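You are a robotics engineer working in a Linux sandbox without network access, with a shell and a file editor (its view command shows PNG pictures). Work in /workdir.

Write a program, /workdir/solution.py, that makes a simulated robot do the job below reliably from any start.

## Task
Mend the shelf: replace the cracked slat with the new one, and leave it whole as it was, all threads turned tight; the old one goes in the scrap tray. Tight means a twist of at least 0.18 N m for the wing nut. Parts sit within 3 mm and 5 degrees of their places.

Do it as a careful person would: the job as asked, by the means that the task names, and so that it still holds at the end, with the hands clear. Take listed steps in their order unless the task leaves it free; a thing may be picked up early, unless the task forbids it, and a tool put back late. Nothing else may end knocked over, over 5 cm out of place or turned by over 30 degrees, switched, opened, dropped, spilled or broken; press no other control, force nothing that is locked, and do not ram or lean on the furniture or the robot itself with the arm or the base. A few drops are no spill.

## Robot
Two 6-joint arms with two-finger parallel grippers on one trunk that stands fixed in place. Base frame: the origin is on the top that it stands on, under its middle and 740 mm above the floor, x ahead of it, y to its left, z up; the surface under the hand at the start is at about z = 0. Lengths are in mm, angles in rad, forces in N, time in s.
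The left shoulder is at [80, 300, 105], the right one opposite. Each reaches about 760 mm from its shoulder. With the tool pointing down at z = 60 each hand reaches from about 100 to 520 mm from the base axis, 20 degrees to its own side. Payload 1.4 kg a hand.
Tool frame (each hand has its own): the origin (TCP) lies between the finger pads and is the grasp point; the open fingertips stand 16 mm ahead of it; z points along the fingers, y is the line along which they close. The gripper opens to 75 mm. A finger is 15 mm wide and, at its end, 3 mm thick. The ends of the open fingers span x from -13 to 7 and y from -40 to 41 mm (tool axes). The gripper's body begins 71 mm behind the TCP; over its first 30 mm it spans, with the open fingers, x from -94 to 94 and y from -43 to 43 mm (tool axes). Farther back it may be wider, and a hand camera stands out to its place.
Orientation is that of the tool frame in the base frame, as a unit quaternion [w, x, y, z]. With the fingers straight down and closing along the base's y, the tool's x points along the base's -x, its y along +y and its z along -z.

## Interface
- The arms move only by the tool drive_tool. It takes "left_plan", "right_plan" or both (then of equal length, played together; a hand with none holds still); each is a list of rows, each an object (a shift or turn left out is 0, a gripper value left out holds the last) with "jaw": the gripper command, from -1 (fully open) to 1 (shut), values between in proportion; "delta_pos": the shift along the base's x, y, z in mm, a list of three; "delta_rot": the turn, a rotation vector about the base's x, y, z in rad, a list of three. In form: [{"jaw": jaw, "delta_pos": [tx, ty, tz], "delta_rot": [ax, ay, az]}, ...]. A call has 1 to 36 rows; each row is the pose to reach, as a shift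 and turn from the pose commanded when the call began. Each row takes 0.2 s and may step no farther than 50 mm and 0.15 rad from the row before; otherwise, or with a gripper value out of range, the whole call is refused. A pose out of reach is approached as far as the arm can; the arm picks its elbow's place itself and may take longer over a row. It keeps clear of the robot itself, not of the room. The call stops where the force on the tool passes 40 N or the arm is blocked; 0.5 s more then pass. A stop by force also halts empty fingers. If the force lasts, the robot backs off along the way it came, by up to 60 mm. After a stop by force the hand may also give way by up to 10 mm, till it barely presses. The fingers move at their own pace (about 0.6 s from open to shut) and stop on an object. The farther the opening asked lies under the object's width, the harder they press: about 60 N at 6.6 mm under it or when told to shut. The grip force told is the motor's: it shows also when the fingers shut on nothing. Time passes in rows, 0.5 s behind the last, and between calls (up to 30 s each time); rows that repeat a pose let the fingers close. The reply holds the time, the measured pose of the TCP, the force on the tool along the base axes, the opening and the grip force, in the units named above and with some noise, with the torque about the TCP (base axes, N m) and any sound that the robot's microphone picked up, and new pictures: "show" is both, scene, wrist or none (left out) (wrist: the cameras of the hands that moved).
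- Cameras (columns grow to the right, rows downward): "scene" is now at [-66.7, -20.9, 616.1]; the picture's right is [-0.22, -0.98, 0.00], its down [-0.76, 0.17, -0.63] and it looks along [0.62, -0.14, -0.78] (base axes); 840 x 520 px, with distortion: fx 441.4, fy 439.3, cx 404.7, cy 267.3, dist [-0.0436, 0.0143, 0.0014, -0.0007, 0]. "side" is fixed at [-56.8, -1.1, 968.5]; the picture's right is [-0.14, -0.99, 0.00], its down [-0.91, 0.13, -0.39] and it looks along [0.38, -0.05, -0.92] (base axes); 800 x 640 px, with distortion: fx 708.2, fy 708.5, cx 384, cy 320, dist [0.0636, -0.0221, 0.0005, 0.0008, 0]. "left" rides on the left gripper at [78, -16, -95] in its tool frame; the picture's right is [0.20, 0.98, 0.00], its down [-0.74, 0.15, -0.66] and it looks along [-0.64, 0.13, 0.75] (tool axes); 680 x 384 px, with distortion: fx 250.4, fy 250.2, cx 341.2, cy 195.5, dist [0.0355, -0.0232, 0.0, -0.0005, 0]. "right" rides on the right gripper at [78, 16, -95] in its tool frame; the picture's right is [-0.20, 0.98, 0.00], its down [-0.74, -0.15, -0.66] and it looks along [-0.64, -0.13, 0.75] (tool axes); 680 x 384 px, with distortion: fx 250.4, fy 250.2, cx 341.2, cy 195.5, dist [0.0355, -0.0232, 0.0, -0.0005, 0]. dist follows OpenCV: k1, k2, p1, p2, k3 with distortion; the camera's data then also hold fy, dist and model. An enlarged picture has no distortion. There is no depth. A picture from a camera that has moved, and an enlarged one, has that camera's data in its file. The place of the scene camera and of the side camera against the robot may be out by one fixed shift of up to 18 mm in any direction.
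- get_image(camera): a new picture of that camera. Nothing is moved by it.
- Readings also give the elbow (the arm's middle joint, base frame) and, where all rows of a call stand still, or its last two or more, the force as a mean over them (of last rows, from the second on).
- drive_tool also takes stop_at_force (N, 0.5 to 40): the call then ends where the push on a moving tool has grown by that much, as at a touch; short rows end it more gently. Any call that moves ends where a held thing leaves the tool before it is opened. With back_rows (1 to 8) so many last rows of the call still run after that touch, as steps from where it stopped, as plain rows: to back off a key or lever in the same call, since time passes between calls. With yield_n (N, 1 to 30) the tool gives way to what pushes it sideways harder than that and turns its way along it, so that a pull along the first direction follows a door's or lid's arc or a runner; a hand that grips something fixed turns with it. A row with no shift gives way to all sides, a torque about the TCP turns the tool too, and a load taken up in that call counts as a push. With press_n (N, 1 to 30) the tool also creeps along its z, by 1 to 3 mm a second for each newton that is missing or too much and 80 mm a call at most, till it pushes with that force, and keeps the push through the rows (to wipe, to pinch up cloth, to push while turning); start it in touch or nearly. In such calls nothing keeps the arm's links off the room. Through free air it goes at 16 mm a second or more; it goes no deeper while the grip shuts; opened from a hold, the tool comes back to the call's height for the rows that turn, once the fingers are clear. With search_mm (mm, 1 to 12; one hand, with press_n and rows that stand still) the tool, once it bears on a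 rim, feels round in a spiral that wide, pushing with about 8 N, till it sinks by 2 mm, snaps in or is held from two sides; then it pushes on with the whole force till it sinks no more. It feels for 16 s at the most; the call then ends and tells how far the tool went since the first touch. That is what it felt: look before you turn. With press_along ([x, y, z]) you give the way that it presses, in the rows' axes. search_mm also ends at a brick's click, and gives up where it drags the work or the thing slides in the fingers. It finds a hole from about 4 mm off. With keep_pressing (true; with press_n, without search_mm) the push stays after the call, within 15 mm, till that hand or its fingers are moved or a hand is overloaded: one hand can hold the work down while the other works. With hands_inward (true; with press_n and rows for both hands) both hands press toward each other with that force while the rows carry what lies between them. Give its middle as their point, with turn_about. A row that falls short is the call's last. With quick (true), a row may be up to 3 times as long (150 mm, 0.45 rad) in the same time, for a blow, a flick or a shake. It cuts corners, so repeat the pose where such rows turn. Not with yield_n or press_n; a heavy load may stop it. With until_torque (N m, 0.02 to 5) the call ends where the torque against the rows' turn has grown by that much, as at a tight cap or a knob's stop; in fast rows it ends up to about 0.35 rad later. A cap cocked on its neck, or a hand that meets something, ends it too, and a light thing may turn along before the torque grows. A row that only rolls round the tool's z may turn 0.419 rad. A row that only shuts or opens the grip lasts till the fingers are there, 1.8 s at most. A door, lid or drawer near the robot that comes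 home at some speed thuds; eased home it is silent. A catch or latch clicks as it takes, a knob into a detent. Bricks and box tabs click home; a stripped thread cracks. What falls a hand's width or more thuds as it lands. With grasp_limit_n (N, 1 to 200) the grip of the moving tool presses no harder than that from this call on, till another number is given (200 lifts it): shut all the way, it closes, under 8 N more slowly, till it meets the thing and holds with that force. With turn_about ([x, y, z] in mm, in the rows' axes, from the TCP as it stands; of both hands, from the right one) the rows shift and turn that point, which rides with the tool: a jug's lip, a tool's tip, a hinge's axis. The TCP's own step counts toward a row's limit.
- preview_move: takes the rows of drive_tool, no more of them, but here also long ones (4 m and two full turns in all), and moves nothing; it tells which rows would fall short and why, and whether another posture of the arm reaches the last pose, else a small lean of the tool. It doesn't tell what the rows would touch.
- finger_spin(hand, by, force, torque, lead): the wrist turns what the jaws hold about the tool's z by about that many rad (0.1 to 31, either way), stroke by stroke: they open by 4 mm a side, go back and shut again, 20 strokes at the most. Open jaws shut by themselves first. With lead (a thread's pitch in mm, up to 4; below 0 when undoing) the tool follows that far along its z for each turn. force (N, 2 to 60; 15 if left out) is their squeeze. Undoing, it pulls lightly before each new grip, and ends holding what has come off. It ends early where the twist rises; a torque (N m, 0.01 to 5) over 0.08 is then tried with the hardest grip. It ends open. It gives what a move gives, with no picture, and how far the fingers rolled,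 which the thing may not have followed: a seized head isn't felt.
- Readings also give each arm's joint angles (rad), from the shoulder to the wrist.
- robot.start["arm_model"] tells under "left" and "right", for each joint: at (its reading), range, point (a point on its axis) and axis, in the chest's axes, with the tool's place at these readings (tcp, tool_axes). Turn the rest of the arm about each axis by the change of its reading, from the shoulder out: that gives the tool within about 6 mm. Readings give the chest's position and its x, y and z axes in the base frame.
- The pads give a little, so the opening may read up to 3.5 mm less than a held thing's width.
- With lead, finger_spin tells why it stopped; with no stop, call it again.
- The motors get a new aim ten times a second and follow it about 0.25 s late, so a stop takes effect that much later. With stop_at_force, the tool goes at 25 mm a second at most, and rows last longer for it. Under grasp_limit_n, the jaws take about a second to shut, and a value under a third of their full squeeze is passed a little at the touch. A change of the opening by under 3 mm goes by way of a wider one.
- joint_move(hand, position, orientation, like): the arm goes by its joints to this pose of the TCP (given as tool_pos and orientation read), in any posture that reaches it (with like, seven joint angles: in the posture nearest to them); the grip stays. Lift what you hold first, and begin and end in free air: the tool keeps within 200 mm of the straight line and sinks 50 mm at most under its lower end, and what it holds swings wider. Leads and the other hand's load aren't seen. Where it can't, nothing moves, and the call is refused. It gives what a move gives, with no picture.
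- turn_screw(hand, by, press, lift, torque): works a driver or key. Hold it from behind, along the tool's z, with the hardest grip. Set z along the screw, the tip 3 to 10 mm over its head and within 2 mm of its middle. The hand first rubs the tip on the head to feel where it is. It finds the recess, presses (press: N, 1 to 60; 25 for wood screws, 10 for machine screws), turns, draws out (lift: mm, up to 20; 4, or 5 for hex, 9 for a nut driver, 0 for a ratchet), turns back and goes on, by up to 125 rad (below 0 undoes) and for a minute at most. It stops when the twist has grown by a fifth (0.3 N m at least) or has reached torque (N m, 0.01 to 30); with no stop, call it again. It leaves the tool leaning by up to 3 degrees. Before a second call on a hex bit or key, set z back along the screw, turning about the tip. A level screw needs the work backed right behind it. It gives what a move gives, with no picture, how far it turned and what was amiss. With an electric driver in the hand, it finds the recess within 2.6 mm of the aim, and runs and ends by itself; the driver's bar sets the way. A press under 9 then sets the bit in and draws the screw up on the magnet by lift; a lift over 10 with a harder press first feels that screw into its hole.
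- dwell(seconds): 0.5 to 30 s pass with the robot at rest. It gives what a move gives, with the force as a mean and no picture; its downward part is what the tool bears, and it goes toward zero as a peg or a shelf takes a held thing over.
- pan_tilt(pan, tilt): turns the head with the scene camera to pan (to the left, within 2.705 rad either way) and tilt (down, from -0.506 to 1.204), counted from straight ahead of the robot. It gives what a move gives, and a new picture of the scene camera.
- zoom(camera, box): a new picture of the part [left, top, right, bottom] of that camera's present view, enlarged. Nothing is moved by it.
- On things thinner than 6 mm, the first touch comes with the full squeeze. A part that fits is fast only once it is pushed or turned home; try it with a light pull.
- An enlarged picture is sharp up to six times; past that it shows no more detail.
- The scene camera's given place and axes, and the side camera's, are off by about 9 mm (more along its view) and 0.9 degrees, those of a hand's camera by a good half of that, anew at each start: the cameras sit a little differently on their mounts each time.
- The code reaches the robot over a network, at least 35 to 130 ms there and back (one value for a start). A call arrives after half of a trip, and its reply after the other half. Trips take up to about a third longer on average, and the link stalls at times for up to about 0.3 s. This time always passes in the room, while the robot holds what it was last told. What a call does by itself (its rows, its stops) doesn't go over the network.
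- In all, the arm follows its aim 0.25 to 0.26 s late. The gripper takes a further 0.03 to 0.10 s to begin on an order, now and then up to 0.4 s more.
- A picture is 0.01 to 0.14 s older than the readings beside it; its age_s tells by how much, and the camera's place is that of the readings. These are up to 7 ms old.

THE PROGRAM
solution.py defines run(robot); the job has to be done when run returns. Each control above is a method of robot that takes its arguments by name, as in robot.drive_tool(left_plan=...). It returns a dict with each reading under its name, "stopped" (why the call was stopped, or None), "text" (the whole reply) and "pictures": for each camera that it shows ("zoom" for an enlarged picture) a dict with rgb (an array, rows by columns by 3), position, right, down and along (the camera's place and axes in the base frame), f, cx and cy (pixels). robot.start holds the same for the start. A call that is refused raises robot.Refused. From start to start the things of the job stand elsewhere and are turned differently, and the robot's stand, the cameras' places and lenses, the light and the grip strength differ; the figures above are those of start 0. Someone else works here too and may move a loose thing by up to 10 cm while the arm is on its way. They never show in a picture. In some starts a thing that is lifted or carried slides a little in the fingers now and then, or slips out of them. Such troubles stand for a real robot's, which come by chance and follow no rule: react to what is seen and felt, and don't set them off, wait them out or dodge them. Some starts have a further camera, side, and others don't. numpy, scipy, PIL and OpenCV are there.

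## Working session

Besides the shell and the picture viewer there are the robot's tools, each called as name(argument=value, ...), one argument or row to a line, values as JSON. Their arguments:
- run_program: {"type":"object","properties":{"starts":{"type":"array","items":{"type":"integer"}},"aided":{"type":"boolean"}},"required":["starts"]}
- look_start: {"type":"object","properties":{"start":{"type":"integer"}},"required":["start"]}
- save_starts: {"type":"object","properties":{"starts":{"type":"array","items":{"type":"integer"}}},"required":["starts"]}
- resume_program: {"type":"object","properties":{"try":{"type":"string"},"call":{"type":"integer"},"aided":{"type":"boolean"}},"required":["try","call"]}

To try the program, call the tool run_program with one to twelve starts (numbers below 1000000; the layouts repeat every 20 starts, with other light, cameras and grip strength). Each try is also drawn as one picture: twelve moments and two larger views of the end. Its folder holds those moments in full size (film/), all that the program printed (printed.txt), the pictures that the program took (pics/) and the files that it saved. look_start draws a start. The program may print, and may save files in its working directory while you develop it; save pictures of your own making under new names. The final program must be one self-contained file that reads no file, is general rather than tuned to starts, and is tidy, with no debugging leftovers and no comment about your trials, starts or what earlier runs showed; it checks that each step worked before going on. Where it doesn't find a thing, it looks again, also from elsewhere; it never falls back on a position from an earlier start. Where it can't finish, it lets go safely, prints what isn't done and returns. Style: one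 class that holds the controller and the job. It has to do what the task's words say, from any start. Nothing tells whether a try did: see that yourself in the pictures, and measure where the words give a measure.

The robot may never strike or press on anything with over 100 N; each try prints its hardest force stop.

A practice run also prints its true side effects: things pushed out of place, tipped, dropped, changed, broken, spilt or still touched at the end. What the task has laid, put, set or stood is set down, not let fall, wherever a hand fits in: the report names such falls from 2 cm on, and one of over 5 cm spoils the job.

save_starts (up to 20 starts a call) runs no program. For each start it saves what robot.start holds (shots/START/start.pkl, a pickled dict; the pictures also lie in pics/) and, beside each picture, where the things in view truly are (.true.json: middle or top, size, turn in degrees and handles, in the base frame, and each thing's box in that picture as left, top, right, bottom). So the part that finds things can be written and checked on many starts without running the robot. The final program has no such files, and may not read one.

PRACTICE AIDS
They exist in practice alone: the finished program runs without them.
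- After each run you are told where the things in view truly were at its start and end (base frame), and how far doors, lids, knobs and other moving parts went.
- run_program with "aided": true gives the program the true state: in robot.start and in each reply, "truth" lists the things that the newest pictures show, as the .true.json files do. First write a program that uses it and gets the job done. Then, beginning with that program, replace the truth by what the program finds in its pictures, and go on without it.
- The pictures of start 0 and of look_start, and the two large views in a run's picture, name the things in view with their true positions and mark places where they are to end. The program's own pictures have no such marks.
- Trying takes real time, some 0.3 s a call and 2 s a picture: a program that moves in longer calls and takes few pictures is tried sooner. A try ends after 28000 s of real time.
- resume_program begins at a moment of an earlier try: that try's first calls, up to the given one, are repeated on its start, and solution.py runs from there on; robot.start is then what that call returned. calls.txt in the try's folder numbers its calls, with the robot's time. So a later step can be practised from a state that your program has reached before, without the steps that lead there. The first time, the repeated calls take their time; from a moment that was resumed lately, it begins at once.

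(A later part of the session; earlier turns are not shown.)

run_program(
  starts=[0,2,4,7,10,11],
  aided=true,
)

```text
start 0: the program ran to its end; ended at 781 s after 298 calls; force stops 0; side effects: none; picture: runs/007_start0/film.png
truly, at the start (base frame, mm): slat middle [328.0, 2.0, 26.0], turned -90.0 degrees; slat middle [328.0, -64.0, 26.0], turned -90.0 degrees; slat middle [286.0, -353.0, 6.0], turned 105.0 degrees; slat middle [328.0, -196.0, 26.0], turned -90.0 degrees; holding batten middle [234.0, -97.0, 39.0], turned -90.0 degrees; spacer collar middle [234.0, -97.0, 50.0], turned -90.0 degrees; holding batten middle [422.0, -97.0, 39.0], turned -90.0 degrees; spacer collar middle [422.0, -97.0, 50.0], turned -90.0 degrees; wing nut middle [234.0, -97.0, 64.0], turned -90.0 degrees; wing nut middle [422.0, -97.0, 64.0], turned -90.0 degrees; cracked slat middle [328.0, -130.0, 26.0], turned -90.0 degrees; scrap top [333.0, 283.0, 4.0], turned -90.0 degrees; scrap tray middle [333.0, 283.0, 18.0], turned -90.0 degrees; shelf frame middle [328.0, -97.0, 32.0], turned -90.0 degrees; leaflet middle [585.0, -69.0, 133.0], turned -92.0 degrees
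truly, at the end (base frame, mm): slat middle [329.0, 1.0, 26.0], turned -90.0 degrees; slat middle [328.0, -65.0, 26.0], turned -90.0 degrees; slat middle [286.0, -353.0, 6.0], turned 105.0 degrees; slat middle [328.0, -197.0, 26.0], turned -90.0 degrees; holding batten middle [167.0, -96.0, 7.0], turned -90.0 degrees; spacer collar middle [282.0, 3.0, 36.0], turned -90.0 degrees; holding batten middle [311.0, -201.0, 39.0], turned 180.0 degrees; spacer collar middle [341.0, 2.0, 36.0], turned -94.0 degrees; wing nut middle [283.0, -62.0, 43.0], turned 36.0 degrees; wing nut middle [351.0, -64.0, 43.0], turned 36.0 degrees; cracked slat middle [317.0, -129.0, 32.0], turned -91.0 degrees; scrap top [333.0, 283.0, 4.0], turned -90.0 degrees; shelf frame middle [328.0, -97.0, 32.0], turned -90.0 degrees; leaflet middle [585.0, -69.0, 133.0], turned -92.0 degrees; scrap tray middle [333.0, 283.0, 18.0], turned -90.0 degrees
True 0.81 72 [-0.   0.2  0.  -0.  -0.  -0. ] [93.9 0.2 32.1 y-0.1 t0.1] true [94. -1. 32.] y0 t0
269 705s    < reach None [-0.   0.4  0.9 -0.1 -0.   0.1]
270 706s    < shut True  gap 27.4 F [ 0.1 -0.5  0.4] Tz 0.01
271 709s    < ease None [-0.  -1.1 -4.  -0.2  0.3 -0.2][93.7 -0.9 42.1 y-0.4 t0.4] true [94. -1. 41.] y0 t1 gap 27.4 F [ 0.7  0.5 -1.3] Tz -0.04
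272 711s   < pick True 
272 711s   > place right
274 718s     look v75 r x1.0 True 0.58 390 [-0.2 -1.2  0.4 -0.2  0.1  0.1]
274 718s     fit v75 batten True 0.66 71 [ 0.4 -0.1  0.3  0.1  0.   0.1] [-21.7 -106.3 40.9 y-90.1 t0.7] true [ -21. -107.   38.] y270 t1
276 724s    < reach None [ 0.3 -0.4  0.1  0.1  0.2 -0. ]
276 724s    > lower right
277 726s     < ease None [ 2.  -0.3  3.9  0.1 -0.7  0.2][-17.7 -104.3 32.9 y-89.8 t0.7] true [ -17. -104.   32.] y270 t0 gap 27.4 F [1.4 1.  3.6] Tz -0.01
277 726s    < lower True 
280 731s     look v76 r x1.0 True 0.58 403 [-0.2 -0.   0.3  0.   0.   0. ]
280 731s     fit v76 batten True 0.74 75 [ 0.6  0.2  0.  -0.   0.2  0.1] [-17.1 -104.0 32.9 y-89.7 t0.5] true [ -17. -104.   32.] y270 t0
280 731s   < place True 
280 731s  < move_part True 
280 731s == checkpoint 6
280 731s  > move_part slat
281 737s   > prepare left
282 737s     cal v77 True 0.89 208 [ 73.9 -15.  -90.4]
284 745s     look v78 l x1.0 True 0.69 602 [-11.3   5.1  -5.    0.9   1.    3.7]
286 751s     look v79 l x1.0 True 0.55 420 [-0.6 -1.3  1.2  0.4  0.2 -0.1]
288 758s     look v80 l x1.0 True 0.62 583 [ 0.9  1.1 -1.7  0.   0.3  0.1]
288 758s   < prepare None 
288 758s   > pick slat
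290 762s     look v81 l x1.0 True 0.65 590 [-0.3 -0.4 -0.   0.  -0.   0.1]
290 762s     fit v81 slat True 0.82 53 [-0.1 -0.1 -0.  -0.   0.   0.1] [-0.1 -33.1 20.0 y0.1 t0.0] true [  0. -34.  20.] y0 t0
292 768s    < reach None [ 0.4 -1.1 -0.6  0.  -0.1 -0. ]
293 771s    < ease None [ 1.3 -1.   0.1  0.  -0.1  0.1] gap 59.0 F [ 3.2 -8.8  1.7] Tz 0.00
294 771s     look v82 l x1.0 True 0.56 492 [-0.  -0.3 -0.1  0.1  0.   0. ]
294 771s     fit v82 slat True 0.88 80 [ 0.   0.  -0.1 -0.  -0.  -0. ] [-0.1 -33.1 19.9 y0.1 t0.0] true [  0. -34.  20.] y0 t0
295 774s    < reach None [ 0.5 -0.4 -0.3 -0.  -0.1  0.1]
296 775s    < shut True  gap 43.2 F [ 2.1 -4.5  1.3] Tz 0.03
297 778s    < ease None [-0.4  0.4  1.1 -0.1  0.1 -0. ][-0.5 -32.3 34.9 y0.2 t0.2] true [ -1. -33.  34.] y-1 t0 gap 43.2 F [-1.1  1.3 -1.2] Tz 0.05
298 781s   < pick False 
298 781s  < move_part False

start 2: the program ran to its end; ended at 631 s after 224 calls; force stops 0; side effects: none; picture: runs/007_start2/film.png
truly, at the start (base frame, mm): slat middle [378.0, -48.0, 26.0], turned -90.0 degrees; slat middle [378.0, -114.0, 26.0], turned -90.0 degrees; slat middle [196.0, -429.0, 6.0], turned 102.0 degrees; slat middle [378.0, -246.0, 26.0], turned -90.0 degrees; holding batten middle [284.0, -147.0, 39.0], turned -90.0 degrees; spacer collar middle [284.0, -147.0, 50.0], turned -90.0 degrees; holding batten middle [472.0, -147.0, 39.0], turned -90.0 degrees; spacer collar middle [472.0, -147.0, 50.0], turned -90.0 degrees; wing nut middle [284.0, -147.0, 64.0], turned -90.0 degrees; wing nut middle [472.0, -147.0, 64.0], turned -90.0 degrees; cracked slat middle [378.0, -180.0, 26.0], turned -90.0 degrees; scrap top [383.0, 233.0, 4.0], turned -90.0 degrees; scrap tray middle [383.0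, 233.0, 18.0], turned -90.0 degrees; shelf frame middle [378.0, -147.0, 32.0], turned -90.0 degrees; leaflet middle [629.0, -156.0, 133.0], turned -95.0 degrees
truly, at the end (base frame, mm): slat middle [378.0, -48.0, 26.0], turned -90.0 degrees; slat middle [378.0, -114.0, 26.0], turned -90.0 degrees; slat middle [196.0, -429.0, 6.0], turned 102.0 degrees; slat middle [379.0, -246.0, 26.0], turned -90.0 degrees; holding batten middle [284.0, -147.0, 39.0], turned -90.0 degrees; spacer collar middle [332.0, -48.0, 36.0], turned -90.0 degrees; holding batten middle [472.0, -147.0, 39.0], turned -90.0 degrees; spacer collar middle [472.0, -147.0, 50.0], turned -90.0 degrees; wing nut middle [334.0, -112.0, 43.0], turned 13.0 degrees; wing nut middle [404.0, -113.0, 43.0], turned 1.0 degrees; cracked slat middle [379.0, -180.0, 26.0], turned -90.0 degrees; scrap top [383.0, 233.0, 4.0], turned -90.0 degrees; shelf frame middle [378.0, -147.0, 32.0], turned -90.0 degrees; leaflet middle [629.0, -156.0, 133.0], turned -95.0 degrees; scrap tray middle [383.0, 233.0, 18.0], turned -90.0 degrees
 38.] y92 t1
195 579s   < reach None [-0.1 -0.2 -0.5 -0.1  0.3  0. ]
195 579s   > lower right
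196 581s    < ease None [ 1.3  0.8  4.3  0.1 -0.6 -0.1][23.5 33.9 33.3 y91.5 t0.6] true [26. 34. 32.] y91 t1 gap 14.7 F [1.1 0.7 1.6] Tz -0.03
196 581s   < lower True 
199 586s    look v48 r x2.0 True 0.77 602 [-0.1  0.2 -0.   0.   0.   0. ]
200 586s    fit v49 wing nut True 0.98 165 [ 0.8 -0.3  0.   0.   0.1 -0.1] [24.3 33.6 33.3 y91.5 t0.5] true [26. 34. 32.] y91 t0
200 586s  < place True 
200 586s == checkpoint 2
200 586s  > move_part collar
200 586s   > pick collar
202 591s     look v50 r x2.0 True 0.74 769 [ 1.3 -1.1 -1.   0.1 -0.1 -0.2]
203 591s     fit v51 collar True 0.75 77 [ 0.2  0.3 -0.  -0.   0.   0. ] [-93.8 0.3 46.0 y0.0 t0.1] true [-94.   0.  46.] y0 t0
204 594s    < reach None [ 1.1 -0.4  0.9  0.1 -0.1  0.3]
205 598s    < ease None [ 0.7  0.2  1.1  0.2 -0.6 -0.2] gap 38.9 F [-1.6 -1.3 -0.5] Tz -0.03
206 598s     look v52 r x2.0 True 0.74 622 [-0.   0.2  0.3 -0.1 -0.   0.1]
207 598s     fit v53 collar True 0.74 79 [ 0.1  0.2  0.  -0.   0.  -0. ] [-93.7 0.5 46.0 y-0.0 t0.1] true [-94.   0.  46.] y0 t0
208 599s    < shut True  gap 22.8 F [-0.8 -0.6  0. ] Tz -0.01
209 603s    < ease None [ 0.2  0.1 -0.7  0.  -0.1 -0. ][-93.0 0.2 59.3 y-0.0 t0.0] true [-93.   0.  59.] y0 t0 gap 22.8 F [-0.2 -0.1 -0.4] Tz 0.01
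210 604s   < pick True 
210 604s   > place right
212 608s     look v54 r x2.0 True 0.70 369 [-0.1  1.1  0.1  0.1  0.   0. ]
213 608s     fit v55 collar True 0.74 63 [-0.2 -0.2 -0.  -0.6  0.5 -0. ] [-47.0 101.2 43.5 y-0.2 t0.0] true [-48. 100.  43.] y0 t1
216 617s    < reach None [ 0.3 -0.3 -0.8 -0.1  0.1 -0.2]
216 617s    > lower right
217 619s     < ease None [ 1.9  1.5  3.2  0.5 -0.7  0.2][-45.9 100.7 32.2 y0.2 t0.9] true [-46.  99.  32.] y0 t2 gap 22.8 F [-1.7  0.1 -0.6] Tz -0.01
217 619s    < lower True 
220 624s     look v56 r x2.0 True 0.67 386 [ 0.3 -0.5 -0.3  0.  -0.  -0. ]
221 624s     fit v57 collar True 0.59 69 [ 0.5 -0.3 -0.1 -0.1  0.1 -0. ] [-45.3 100.3 32.1 y0.2 t0.7] true [-46.  99.  32.] y0 t0
221 624s   < place True 
221 624s  < move_part True 
221 624s == checkpoint 3
221 624s  > move_part collar
221 624s   > pick collar
223 630s     look v58 r x2.0 True 0.79 512 [-1.  -0.6  1.3 -0.1  0.1  0. ]
224 630s     fit v59 collar False 0.54 69 [ 0.4 -0.4 -0.1  0.   0.1  0. ] [94.0 0.0 46.0 y0.0 t0.0] true [94.  0. 46.] y0 t0
224 630s   < pick False 
224 630s  < move_part False

start 4: the program ran to its end; ended at 759 s after 276 calls; force stops 2, the hardest at 40 N; side effects: none; picture: runs/007_start4/film.png
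truly, at the start (base frame, mm): slat middle [378.0, 252.0, 26.0], turned -90.0 degrees; slat middle [378.0, 186.0, 26.0], turned -90.0 degrees; slat middle [182.0, -104.0, 6.0], turned -126.0 degrees; slat middle [378.0, 54.0, 26.0], turned -90.0 degrees; holding batten middle [284.0, 153.0, 39.0], turned -90.0 degrees; spacer collar middle [284.0, 153.0, 50.0], turned -90.0 degrees; holding batten middle [472.0, 153.0, 39.0], turned -90.0 degrees; spacer collar middle [472.0, 153.0, 50.0], turned -90.0 degrees; wing nut middle [284.0, 153.0, 64.0], turned -90.0 degrees; wing nut middle [472.0, 153.0, 64.0], turned -90.0 degrees; cracked slat middle [378.0, 120.0, 26.0], turned -90.0 degrees; scrap top [383.0, 533.0, 4.0], turned -90.0 degrees; shelf frame middle [378.0, 153.0, 32.0], turned -90.0 degrees; leaflet middle [624.0, 176.0, 133.0], turned -84.0 degrees; scrap tray middle [383.0, 533.0, 18.0], turned -90.0 degrees
truly, at the end (base frame, mm): slat middle [377.0, 252.0, 26.0], turned -90.0 degrees; slat middle [377.0, 186.0, 26.0], turned -90.0 degrees; slat middle [182.0, -104.0, 6.0], turned -126.0 degrees; slat middle [377.0, 54.0, 26.0], turned -90.0 degrees; holding batten middle [216.0, 153.0, 7.0], turned -90.0 degrees; spacer collar middle [329.0, 253.0, 36.0], turned -91.0 degrees; holding batten middle [364.0, 45.0, 39.0], turned -2.0 degrees; spacer collar middle [389.0, 252.0, 36.0], turned -94.0 degrees; wing nut middle [331.0, 185.0, 43.0], turned 174.0 degrees; wing nut middle [403.0, 184.0, 43.0], turned -21.0 degrees; cracked slat middle [377.0, 120.0, 26.0], turned -90.0 degrees; shelf frame middle [378.0, 153.0, 32.0], turned -90.0 degrees; leaflet middle [624.0, 176.0, 133.0], turned -84.0 degrees
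.9  6.2] Tz 0.03
259 694s     < ease None [ 3.3 -1.6  7.  -0.4 -1.5  0.3][-16.3 -105.7 36.1 y90.3 t1.5] true [ -18. -105.   32.] y89 t0 gap 27.6 F [-1.7  1.7  5.5] Tz -0.05
260 701s     < jiggle None [-13.1 -106.5 36.0 y90.3 t2.1] true [ -15. -106.   32.] y89 t0 gap 27.6 F [-2.   1.3  3.9] Tz -0.02
261 702s     < ease None [ 6.3 -2.4  6.8 -0.6 -2.   0.4][-13.2 -106.5 35.9 y90.4 t2.1] true [ -15. -106.   32.] y89 t0 gap 27.6 F [-2.6  2.8  2.8] Tz -0.03
262 709s     < jiggle None [-12.5 -106.2 36.1 y90.5 t2.2] true [ -14. -106.   32.] y89 t0 gap 27.6 F [ 2.3 -1.   5.3] Tz 0.02
263 711s     < ease None [ 6.9 -2.4  6.8 -0.6 -2.2  0.3][-12.6 -106.5 35.9 y90.3 t2.3] true [ -14. -107.   32.] y89 t0 gap 27.6 F [-0.4  0.5  5.3] Tz 0.02
264 718s     < jiggle None [-11.5 -107.2 36.0 y90.2 t2.6] true [ -13. -107.   32.] y89 t0 gap 27.6 F [0.9 0.5 3.7] Tz -0.06
265 720s     < ease None [ 8.  -2.9  6.6 -0.6 -2.4  0.3][-11.4 -107.0 35.8 y90.3 t2.5] true [ -13. -107.   32.] y89 t0 gap 27.6 F [-1.6  2.4  3.8] Tz 0.01
266 726s     < jiggle None [-10.8 -108.7 35.9 y90.2 t2.6] true [ -13. -109.   32.] y88 t0 gap 27.6 F [-0.2 -0.7  4.4] Tz 0.00
267 728s     < ease None [ 8.5 -4.8  6.6 -0.6 -2.5  0.2][-10.9 -108.9 35.8 y90.2 t2.6] true [ -13. -109.   32.] y88 t0 gap 27.6 F [-0.6  1.2  4.6] Tz -0.03
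268 735s     < jiggle None [-11.3 -108.3 35.8 y89.8 t2.5] true [ -13. -109.   32.] y88 t0 gap 27.6 F [ 1.4 -0.7  4.9] Tz 0.00
269 737s     < ease None [ 8.3 -4.   6.8 -0.7 -2.4 -0. ][-11.2 -108.2 36.0 y90.0 t2.5] true [ -13. -109.   32.] y88 t0 gap 27.6 F [ 0.8 -0.8  5.4] Tz -0.04
270 743s     < jiggle None [-10.1 -108.9 36.1 y90.1 t2.7] true [ -12. -110.   32.] y88 t0 gap 27.6 F [ 0.2 -1.2  5.8] Tz 0.08
271 745s     < ease None [ 9.3 -4.7  6.9 -0.7 -2.6  0.1][-10.1 -108.9 36.1 y90.1 t2.7] true [ -12. -110.   32.] y88 t0 gap 27.6 F [ 0.7 -0.2  3.7] Tz -0.09
272 752s     < jiggle None [-11.3 -108.5 36.0 y90.0 t2.6] true [ -13. -109.   32.] y88 t0 gap 27.6 F [-0.8  0.   4.4] Tz -0.04
273 754s     < ease None [ 8.2 -4.5  6.8 -0.7 -2.5 -0. ][-11.2 -108.7 36.0 y90.0 t2.6] true [ -13. -109.   32.] y88 t0 gap 27.6 F [ 1.8 -0.8  5.7] Tz -0.04
273 754s    < lower False 
276 758s     look v68 l x1.0 True 0.60 384 [ 0.2  0.6 -0.4 -0.  -0.   0. ]
276 758s     fit v68 batten False 0.34 26 [ 0.   0.6 -0.  -0.  -0.  -2. ] [-11.2 -108.7 36.0 y90.0 t2.6] true [ -14. -108.   32.] y88 t0
276 758s   < place False 
276 758s  < move_part False

start 7: the program ran to its end; ended at 1031 s after 417 calls; force stops 0; side effects: none; picture: runs/007_start7/film.png
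truly, at the start (base frame, mm): slat middle [378.0, 52.0, 26.0], turned -90.0 degrees; slat middle [378.0, -14.0, 26.0], turned -90.0 degrees; slat middle [430.0, -363.0, 6.0], turned 1.0 degrees; slat middle [378.0, -146.0, 26.0], turned -90.0 degrees; holding batten middle [284.0, -47.0, 39.0], turned -90.0 degrees; spacer collar middle [284.0, -47.0, 50.0], turned -90.0 degrees; holding batten middle [472.0, -47.0, 39.0], turned -90.0 degrees; spacer collar middle [472.0, -47.0, 50.0], turned -90.0 degrees; wing nut middle [284.0, -47.0, 64.0], turned -90.0 degrees; wing nut middle [472.0, -47.0, 64.0], turned -90.0 degrees; cracked slat middle [378.0, -80.0, 26.0], turned -90.0 degrees; scrap top [383.0, 333.0, 4.0], turned -90.0 degrees; scrap tray middle [383.0, 333.0, 18.0], turned -90.0 degrees; shelf frame middle [378.0, -47.0, 32.0], turned -90.0 degrees; leaflet middle [631.0, -44.0, 133.0], turned -88.0 degrees
truly, at the end (base frame, mm): slat middle [378.0, 51.0, 26.0], turned -90.0 degrees; slat middle [379.0, -15.0, 26.0], turned -90.0 degrees; slat middle [430.0, -363.0, 6.0], turned 1.0 degrees; slat middle [379.0, -146.0, 26.0], turned -90.0 degrees; holding batten middle [216.0, -49.0, 7.0], turned -90.0 degrees; spacer collar middle [331.0, 51.0, 36.0], turned -90.0 degrees; holding batten middle [358.0, -151.0, 39.0], turned 180.0 degrees; spacer collar middle [389.0, 51.0, 36.0], turned -90.0 degrees; wing nut middle [333.0, -13.0, 43.0], turned 48.0 degrees; wing nut middle [402.0, -14.0, 43.0], turned -117.0 degrees; cracked slat middle [391.0, 331.0, 10.0], turned -90.0 degrees; scrap top [383.0, 333.0, 4.0], turned -90.0 degrees; scrap tray middle [383.0, 333.0, 18.0], turned -90.0 degrees; shelf frame middle [379.0, -48.0, 32.0],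 turned -90.0 degrees; leaflet middle [631.0, -44.0, 133.0], turned -88.0 degrees
 -0.5  1.9] Tz 0.03
399 963s     < jiggle None [8.5 381.1 6.6 y0.2 t1.0] true [  9. 379.   4.] y0 t0 gap 42.9 F [-0.6 -1.3  1.8] Tz 0.03
400 965s     < ease None [ 3.3  1.1  5.5  0.3 -1.1  0.2][8.7 381.2 6.6 y0.2 t1.1] true [  9. 379.   4.] y0 t0 gap 42.9 F [-2.4 -0.7  1.4] Tz 0.06
401 972s     < jiggle None [9.3 381.1 6.5 y0.2 t1.3] true [ 10. 379.   4.] y0 t0 gap 42.9 F [ 0.1 -1.   2.4] Tz 0.03
402 974s     < ease None [ 4.   0.8  5.4  0.3 -1.3  0.2][9.4 380.9 6.5 y0.2 t1.3] true [ 10. 379.   4.] y0 t0 gap 42.9 F [-1.4 -1.4  1.6] Tz 0.06
403 981s     < jiggle None [8.8 380.1 6.6 y-0.1 t1.3] true [  9. 378.   4.] y0 t1 gap 42.9 F [-1.7 -1.2  1.3] Tz 0.02
404 983s     < ease None [ 5.   0.6  5.5  0.1 -1.4  0. ][10.5 380.6 6.6 y0.0 t1.4] true [ 11. 378.   4.] y0 t1 gap 42.9 F [ 1.8 -0.1  2. ] Tz 0.01
405 989s     < jiggle None [9.9 381.0 6.5 y-0.1 t1.4] true [ 10. 378.   4.] y0 t0 gap 42.9 F [-0.6  0.1  1.4] Tz -0.01
406 991s     < ease None [ 4.9  0.4  5.4  0.3 -1.4 -0.3][10.4 380.5 6.5 y-0.3 t1.4] true [ 11. 378.   4.] y0 t0 gap 42.9 F [-2.5  0.4 -0.3] Tz -0.06
407 998s     < jiggle None [10.3 380.3 6.4 y-0.1 t1.6] true [ 11. 378.   4.] y0 t0 gap 42.9 F [-5.3 -1.4 -0.6] Tz 0.04
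408 1000s     < ease None [ 4.9  0.3  5.4  0.3 -1.4 -0.2][10.4 380.4 6.5 y-0.2 t1.5] true [ 11. 378.   4.] y0 t0 gap 42.9 F [-3.3  0.   0.2] Tz -0.01
409 1007s     < jiggle None [10.4 379.1 6.4 y-0.1 t1.5] true [ 11. 376.   4.] y0 t1 gap 42.9 F [-0.7 -0.8  1.7] Tz 0.04
410 1009s     < ease None [ 5.2 -0.6  5.4 -0.1 -1.5 -0.4][10.7 379.3 6.5 y-0.4 t1.5] true [ 11. 377.   4.] y0 t1 gap 42.9 F [-1.1 -0.3  1.4] Tz 0.00
411 1015s     < jiggle None [12.1 380.0 6.5 y-0.1 t1.6] true [ 13. 377.   4.] y0 t1 gap 42.9 F [-0.1  0.2  1.9] Tz 0.05
412 1017s     < ease None [ 6.4  0.7  5.7 -0.  -1.6 -0.1][12.0 380.7 6.8 y-0.1 t1.6] true [ 12. 378.   4.] y0 t1 gap 42.9 F [ 2.3 -0.7  0.8] Tz 0.03
413 1024s     < jiggle None [12.4 379.4 6.7 y-0.2 t1.7] true [ 13. 377.   4.] y0 t1 gap 42.9 F [2.3 0.4 0.8] Tz -0.01
414 1026s     < ease None [ 6.8 -0.1  5.7  0.  -1.6 -0.2][12.4 379.9 6.8 y-0.2 t1.6] true [ 13. 377.   4.] y0 t1 gap 42.9 F [ 0.3 -0.2  1.2] Tz -0.01
414 1026s    < lower False 
417 1031s     look v106 l x1.0 False 0.63 51 [-0. -0.  0. -0.  0. -0.]
417 1031s     fit v106 slat False 0.03 9 [ 0.   0.4  0.  -0.   0.  -0.4] [12.4 379.9 6.8 y-0.2 t1.6] true [ 13. 378.   4.] y0 t0
417 1031s   < place False 
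417 1031s  < move_part False

start 10: the program ran to its end; ended at 1847 s after 722 calls; force stops 0; side effects: none; picture: runs/007_start10/film.png
truly, at the start (base frame, mm): slat middle [278.0, 52.0, 26.0], turned -90.0 degrees; slat middle [278.0, -14.0, 26.0], turned -90.0 degrees; slat middle [411.0, -307.0, 6.0], turned 93.0 degrees; slat middle [278.0, -146.0, 26.0], turned -90.0 degrees; holding batten middle [184.0, -47.0, 39.0], turned -90.0 degrees; spacer collar middle [184.0, -47.0, 50.0], turned -90.0 degrees; holding batten middle [372.0, -47.0, 39.0], turned -90.0 degrees; spacer collar middle [372.0, -47.0, 50.0], turned -90.0 degrees; wing nut middle [184.0, -47.0, 64.0], turned -90.0 degrees; wing nut middle [372.0, -47.0, 64.0], turned -90.0 degrees; cracked slat middle [278.0, -80.0, 26.0], turned -90.0 degrees; scrap top [283.0, 333.0, 4.0], turned -90.0 degrees; scrap tray middle [283.0, 333.0, 18.0], turned -90.0 degrees; shelf frame middle [278.0, -47.0, 32.0], turned -90.0 degrees; leaflet middle [534.0, -16.0, 133.0], turned -87.0 degrees
truly, at the end (base frame, mm): slat middle [279.0, 52.0, 26.0], turned -90.0 degrees; slat middle [278.0, -14.0, 26.0], turned -90.0 degrees; slat middle [278.0, -80.0, 26.0], turned 90.0 degrees; slat middle [277.0, -146.0, 26.0], turned -90.0 degrees; holding batten middle [184.0, -47.0, 39.0], turned -91.0 degrees; spacer collar middle [183.0, -48.0, 50.0], turned -91.0 degrees; holding batten middle [372.0, -47.0, 39.0], turned -91.0 degrees; spacer collar middle [371.0, -48.0, 50.0], turned -91.0 degrees; wing nut middle [184.0, -47.0, 64.0], turned -170.0 degrees; wing nut middle [372.0, -48.0, 64.0], turned 15.0 degrees; cracked slat middle [287.0, 334.0, 10.0], turned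 -90.0 degrees; scrap top [283.0, 333.0, 4.0], turned -90.0 degrees; shelf frame middle [278.0, -47.0, 32.0], turned -91.0 degrees; scrap tray middle [283.0, 333.0, 18.0], turned -90.0 degrees; leaflet middle [534.0, -16.0, 133.0], turned -87.0 degrees
1.  54.] y-55 t0 gap 15.2 F [ 0.8 -0.3 -0.7] Tz 0.66
704 1821s 23 [ 0.3 -0.7 -0.2 -0.3 -0.7  5.1] [-93.8 0.1 54.5 y-61.8 t1.2] true [-95.   0.  54.] y-56 t0 gap 15.3 F [-0.6 -2.8  0.5] Tz 0.66
705 1822s 24 [ 0.2 -0.6 -0.2 -0.4 -0.7  5.2] [-93.8 0.1 54.5 y-63.4 t1.2] true [-95.   0.  54.] y-58 t0 gap 15.3 F [ 0.5 -3.6  0.1] Tz 0.70
706 1824s 25 [ 0.1 -0.9 -0.2 -0.5 -0.7  5.2] [-94.0 -0.2 54.5 y-65.1 t1.3] true [-95.   0.  54.] y-59 t0 gap 15.3 F [ 0.  -3.2 -0.1] Tz 0.73
707 1825s 26 [ 0.1 -0.9 -0.2 -0.3 -0.6  5.6] [-94.0 -0.0 54.5 y-66.4 t1.1] true [-95.   0.  54.] y-61 t0 gap 15.3 F [-0.2 -1.4 -0.8] Tz 0.74
708 1827s 27 [ 0.1 -0.8 -0.1 -0.3 -0.8  5.6] [-93.9 0.0 54.6 y-68.1 t1.2] true [-95.   0.  54.] y-62 t0 gap 15.3 F [ 0.9 -1.8 -1. ] Tz 0.75
709 1828s 28 [ 0.  -0.9 -0.2 -0.3 -0.7  5.9] [-94.0 0.0 54.5 y-69.6 t1.1] true [-95.   0.  54.] y-64 t0 gap 15.3 F [ 0.2 -2.1 -0.9] Tz 0.80
710 1830s 29 [-0.  -0.8 -0.1 -0.4 -0.8  5.7] [-94.0 0.0 54.5 y-71.5 t1.2] true [-95.   0.  54.] y-65 t0 gap 15.3 F [-0.3 -2.1 -0.1] Tz 0.84
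711 1831s 30 [-0.1 -0.9 -0.2 -0.4 -0.8  6.1] [-94.0 0.0 54.4 y-72.8 t1.2] true [-95.   0.  54.] y-67 t0 gap 15.3 F [ 0.1 -1.1  0.7] Tz 0.89
712 1833s 31 [-0.3 -0.9 -0.2 -0.3 -0.7  6.2] [-94.2 -0.0 54.4 y-74.4 t1.1] true [-95.   0.  54.] y-68 t0 gap 15.3 F [ 1.7 -2.7 -0.2] Tz 0.87
713 1834s 32 [-0.2 -1.  -0.2 -0.3 -0.7  6.5] [-94.1 -0.0 54.4 y-75.8 t1.1] true [-95.   0.  54.] y-69 t0 gap 15.3 F [-0.4 -1.3  0.7] Tz 0.89
714 1836s 33 [-0.2 -1.  -0.1 -0.3 -0.8  6.6] [-94.0 -0.0 54.5 y-77.4 t1.2] true [-95.   0.  54.] y-71 t0 gap 15.3 F [ 1.  -2.3  0.3] Tz 0.94
715 1837s 34 [-0.4 -1.  -0.2 -0.3 -0.8  6.7] [-94.2 -0.1 54.4 y-79.1 t1.1] true [-95.   0.  54.] y-73 t0 gap 15.0 F [-0.6 -2.9  0.1] Tz 0.92
716 1839s 35 [ 0.2 -0.5 -0.  -0.3 -0.8  6.9] [-93.5 0.5 54.6 y-80.6 t1.1] true [-94.   0.  54.] y-74 t0 gap 15.0 F [ 0.2 -1.   0.1] Tz 0.96
717 1840s 36 [ 0.2 -0.4 -0.  -0.4 -0.8  6.8] [-93.5 0.6 54.6 y-82.4 t1.1] true [-94.   0.  54.] y-76 t0 gap 15.0 F [ 0.7 -1.5 -0.1] Tz 1.05
718 1841s 37 [ 0.1 -0.5 -0.  -0.4 -0.8  7. ] [-93.5 0.5 54.6 y-83.9 t1.1] true [-94.   0.  54.] y-77 t0 gap 15.0 F [ 1.  -0.5  0.4] Tz 1.02
719 1843s 38 [ 0.2 -0.5 -0.  -0.3 -0.9  7. ] [-93.5 0.5 54.6 y-85.7 t1.1] true [-94.   0.  54.] y-79 t0 gap 15.0 F [ 1.4 -0.8  0.3] Tz 1.04
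720 1844s 39 [-0.  -0.6 -0.  -0.3 -0.8  7.3] [-93.7 0.4 54.6 y-87.1 t1.0] true [-94.   0.  54.] y-80 t0 gap 15.2 F [ 0.1 -1.4  0.6] Tz 1.04

start 11: the program crashed; ended at 814 s after 349 calls; force stops 0; side effects: none; picture: runs/007_start11/film.png
truly, at the start (base frame, mm): slat middle [378.0, 102.0, 26.0], turned -90.0 degrees; slat middle [378.0, 36.0, 26.0], turned -90.0 degrees; slat middle [389.0, -287.0, 6.0], turned -111.0 degrees; slat middle [378.0, -96.0, 26.0], turned -90.0 degrees; holding batten middle [284.0, 3.0, 39.0], turned -90.0 degrees; spacer collar middle [284.0, 3.0, 50.0], turned -90.0 degrees; holding batten middle [472.0, 3.0, 39.0], turned -90.0 degrees; spacer collar middle [472.0, 3.0, 50.0], turned -90.0 degrees; wing nut middle [284.0, 3.0, 64.0], turned -90.0 degrees; wing nut middle [472.0, 3.0, 64.0], turned -90.0 degrees; cracked slat middle [378.0, -30.0, 26.0], turned -90.0 degrees; scrap top [383.0, 383.0, 4.0], turned -90.0 degrees; scrap tray middle [383.0, 383.0, 18.0], turned -90.0 degrees; shelf frame middle [378.0, 3.0, 32.0], turned -90.0 degrees; leaflet middle [628.0, -30.0, 133.0], turned -85.0 degrees
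truly, at the end (base frame, mm): slat middle [378.0, 101.0, 26.0], turned -90.0 degrees; slat middle [379.0, 35.0, 26.0], turned -90.0 degrees; slat middle [389.0, -287.0, 6.0], turned -111.0 degrees; slat middle [379.0, -97.0, 26.0], turned -90.0 degrees; holding batten middle [285.0, 2.0, 39.0], turned -90.0 degrees; spacer collar middle [285.0, 2.0, 50.0], turned -90.0 degrees; holding batten middle [472.0, 3.0, 39.0], turned -90.0 degrees; spacer collar middle [473.0, 3.0, 50.0], turned -90.0 degrees; wing nut middle [331.0, 36.0, 43.0], turned -164.0 degrees; wing nut middle [477.0, 2.0, 73.0], turned -64.0 degrees; cracked slat middle [379.0, -31.0, 26.0], turned -90.0 degrees; scrap top [383.0, 383.0, 4.0], turned -90.0 degrees; shelf frame middle [379.0, 2.0, 32.0], turned -90.0 degrees; scrap tray middle [383.0, 383.0, 18.0], turned -90.0 degrees; leaflet middle [628.0, -30.0, 133.0], turned -85.0 degrees
7.0 t1.2] true [99. -1. 60.] y26 t8
321 772s    look v84 r x2.2 True 0.82 270 [ 0.2 -0.1  0.1  0.  -0.  -0. ]
321 772s    nut v84 False 0.44 [95.9 -0.2 64.0 y27.0 t1.2] true [99. -1. 60.] y26 t8
324 776s    look v85 r x2.2 True 0.80 248 [ 0.  -0.2 -0.  -0.  -0.   0. ]
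324 776s    nut v85 False 0.42 [95.9 -0.2 64.0 y27.0 t1.2] true [99. -1. 60.] y26 t8
327 781s    look v86 r x2.2 True 0.82 261 [ 0.1  0.1  0.2 -0.  -0.   0. ]
327 781s    nut v86 False 0.40 [95.9 -0.2 64.0 y27.0 t1.2] true [99. -1. 60.] y26 t8
330 785s    look v87 r x2.2 True 0.83 264 [ 0.1 -0.1  0.1 -0.  -0.   0. ]
330 785s    nut v87 False 0.39 [95.9 -0.2 64.0 y27.0 t1.2] true [99. -1. 60.] y26 t8
333 790s    look v88 r x2.2 True 0.81 260 [-0.1 -0.2 -0.1  0.   0.  -0. ]
333 790s    nut v88 False 0.42 [95.9 -0.2 64.0 y27.0 t1.2] true [99. -1. 60.] y26 t8
336 794s    look v89 r x2.2 True 0.82 257 [-0.  -0.1  0.   0.  -0.  -0. ]
336 794s    nut v89 False 0.41 [95.9 -0.2 64.0 y27.0 t1.2] true [99. -1. 60.] y26 t8
339 799s    look v90 r x2.2 True 0.81 261 [-0.2  0.2 -0.1  0.   0.  -0. ]
339 799s    nut v90 False 0.43 [95.9 -0.2 64.0 y27.0 t1.2] true [99. -1. 60.] y26 t8
342 803s    look v91 r x2.2 True 0.81 261 [-0.2  0.4  0.  -0.   0.   0. ]
342 803s    nut v91 False 0.36 [95.9 -0.2 64.0 y27.0 t1.2] true [99. -1. 60.] y26 t8
345 808s    look v92 r x2.2 True 0.80 263 [ 0.3 -0.2  0.1  0.  -0.  -0. ]
345 808s    nut v92 False 0.45 [95.9 -0.2 64.0 y27.0 t1.2] true [99. -1. 60.] y26 t8
348 812s    look v93 r x2.2 True 0.79 253 [-0.5  0.5 -0.2  0.   0.   0. ]
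348 812s    nut v93 False 0.41 [95.9 -0.2 64.0 y27.0 t1.2] true [99. -1. 60.] y26 t8
Traceback (most recent call last):
  File "solution.py", line 1173, in run
    if not STEPS[k](m): break
           ~~~~~~~~^^^
  File "solution.py", line 1156, in <lambda>
    STEPS = [lambda m: park_nut(m, m.nuts[0], -48), lambda m: park_nut(m, m.nuts[1], 22),
                                                              ~~~~~~~~^^^^^^^^^^^^^^^^^^
  File "solution.py", line 1124, in park_nut
    arm = m.unscrew(nut)
  File "solution.py", line 995, in f
    r = getattr(ShelfMender, name)(self, *a, **k)
  File "solution.py", line 932, in unscrew
    raise Unfinished("a wing nut does not come off")
<run_path>.Unfinished: a wing nut does not come off
```

```bash
cd /workdir && ls && ls src dev runs && wc -l src/* dev/dbg.py dev/x2.py
```

```text
__pycache__
core.py
dev
pics
runs
shots
solution.py
src
start0
dev:
T006.npy
T007.npy
build.sh
dbg.py
e1.py
e10.py
e11.py
e12.py
e13.py
e14.py
e15.py
e2.py
e3.py
e4.py
e5.py
e6.py
e7.py
e8.py
e9.py
m0.png
m1.png
m2.png
m3.png
mont.py
old_search.py
poses.pkl
poses0.pkl
show.py
t.png
tile.py
tr.py
u.py
v0.py
x1.py
x2.py

runs:
002_start0
003_start0
004_start1
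004_start12
004_start6
005_start0
006_start0
006_start11
006_start3
007_start0
007_start10
007_start11
007_start2
007_start4
007_start7

src:
a_geom.py
b_ctrl.py
c_handle.py
d_nut.py
  377 src/a_geom.py
  322 src/b_ctrl.py
  152 src/c_handle.py
  111 src/d_nut.py
  141 dev/dbg.py
   71 dev/x2.py
 1174 total
```

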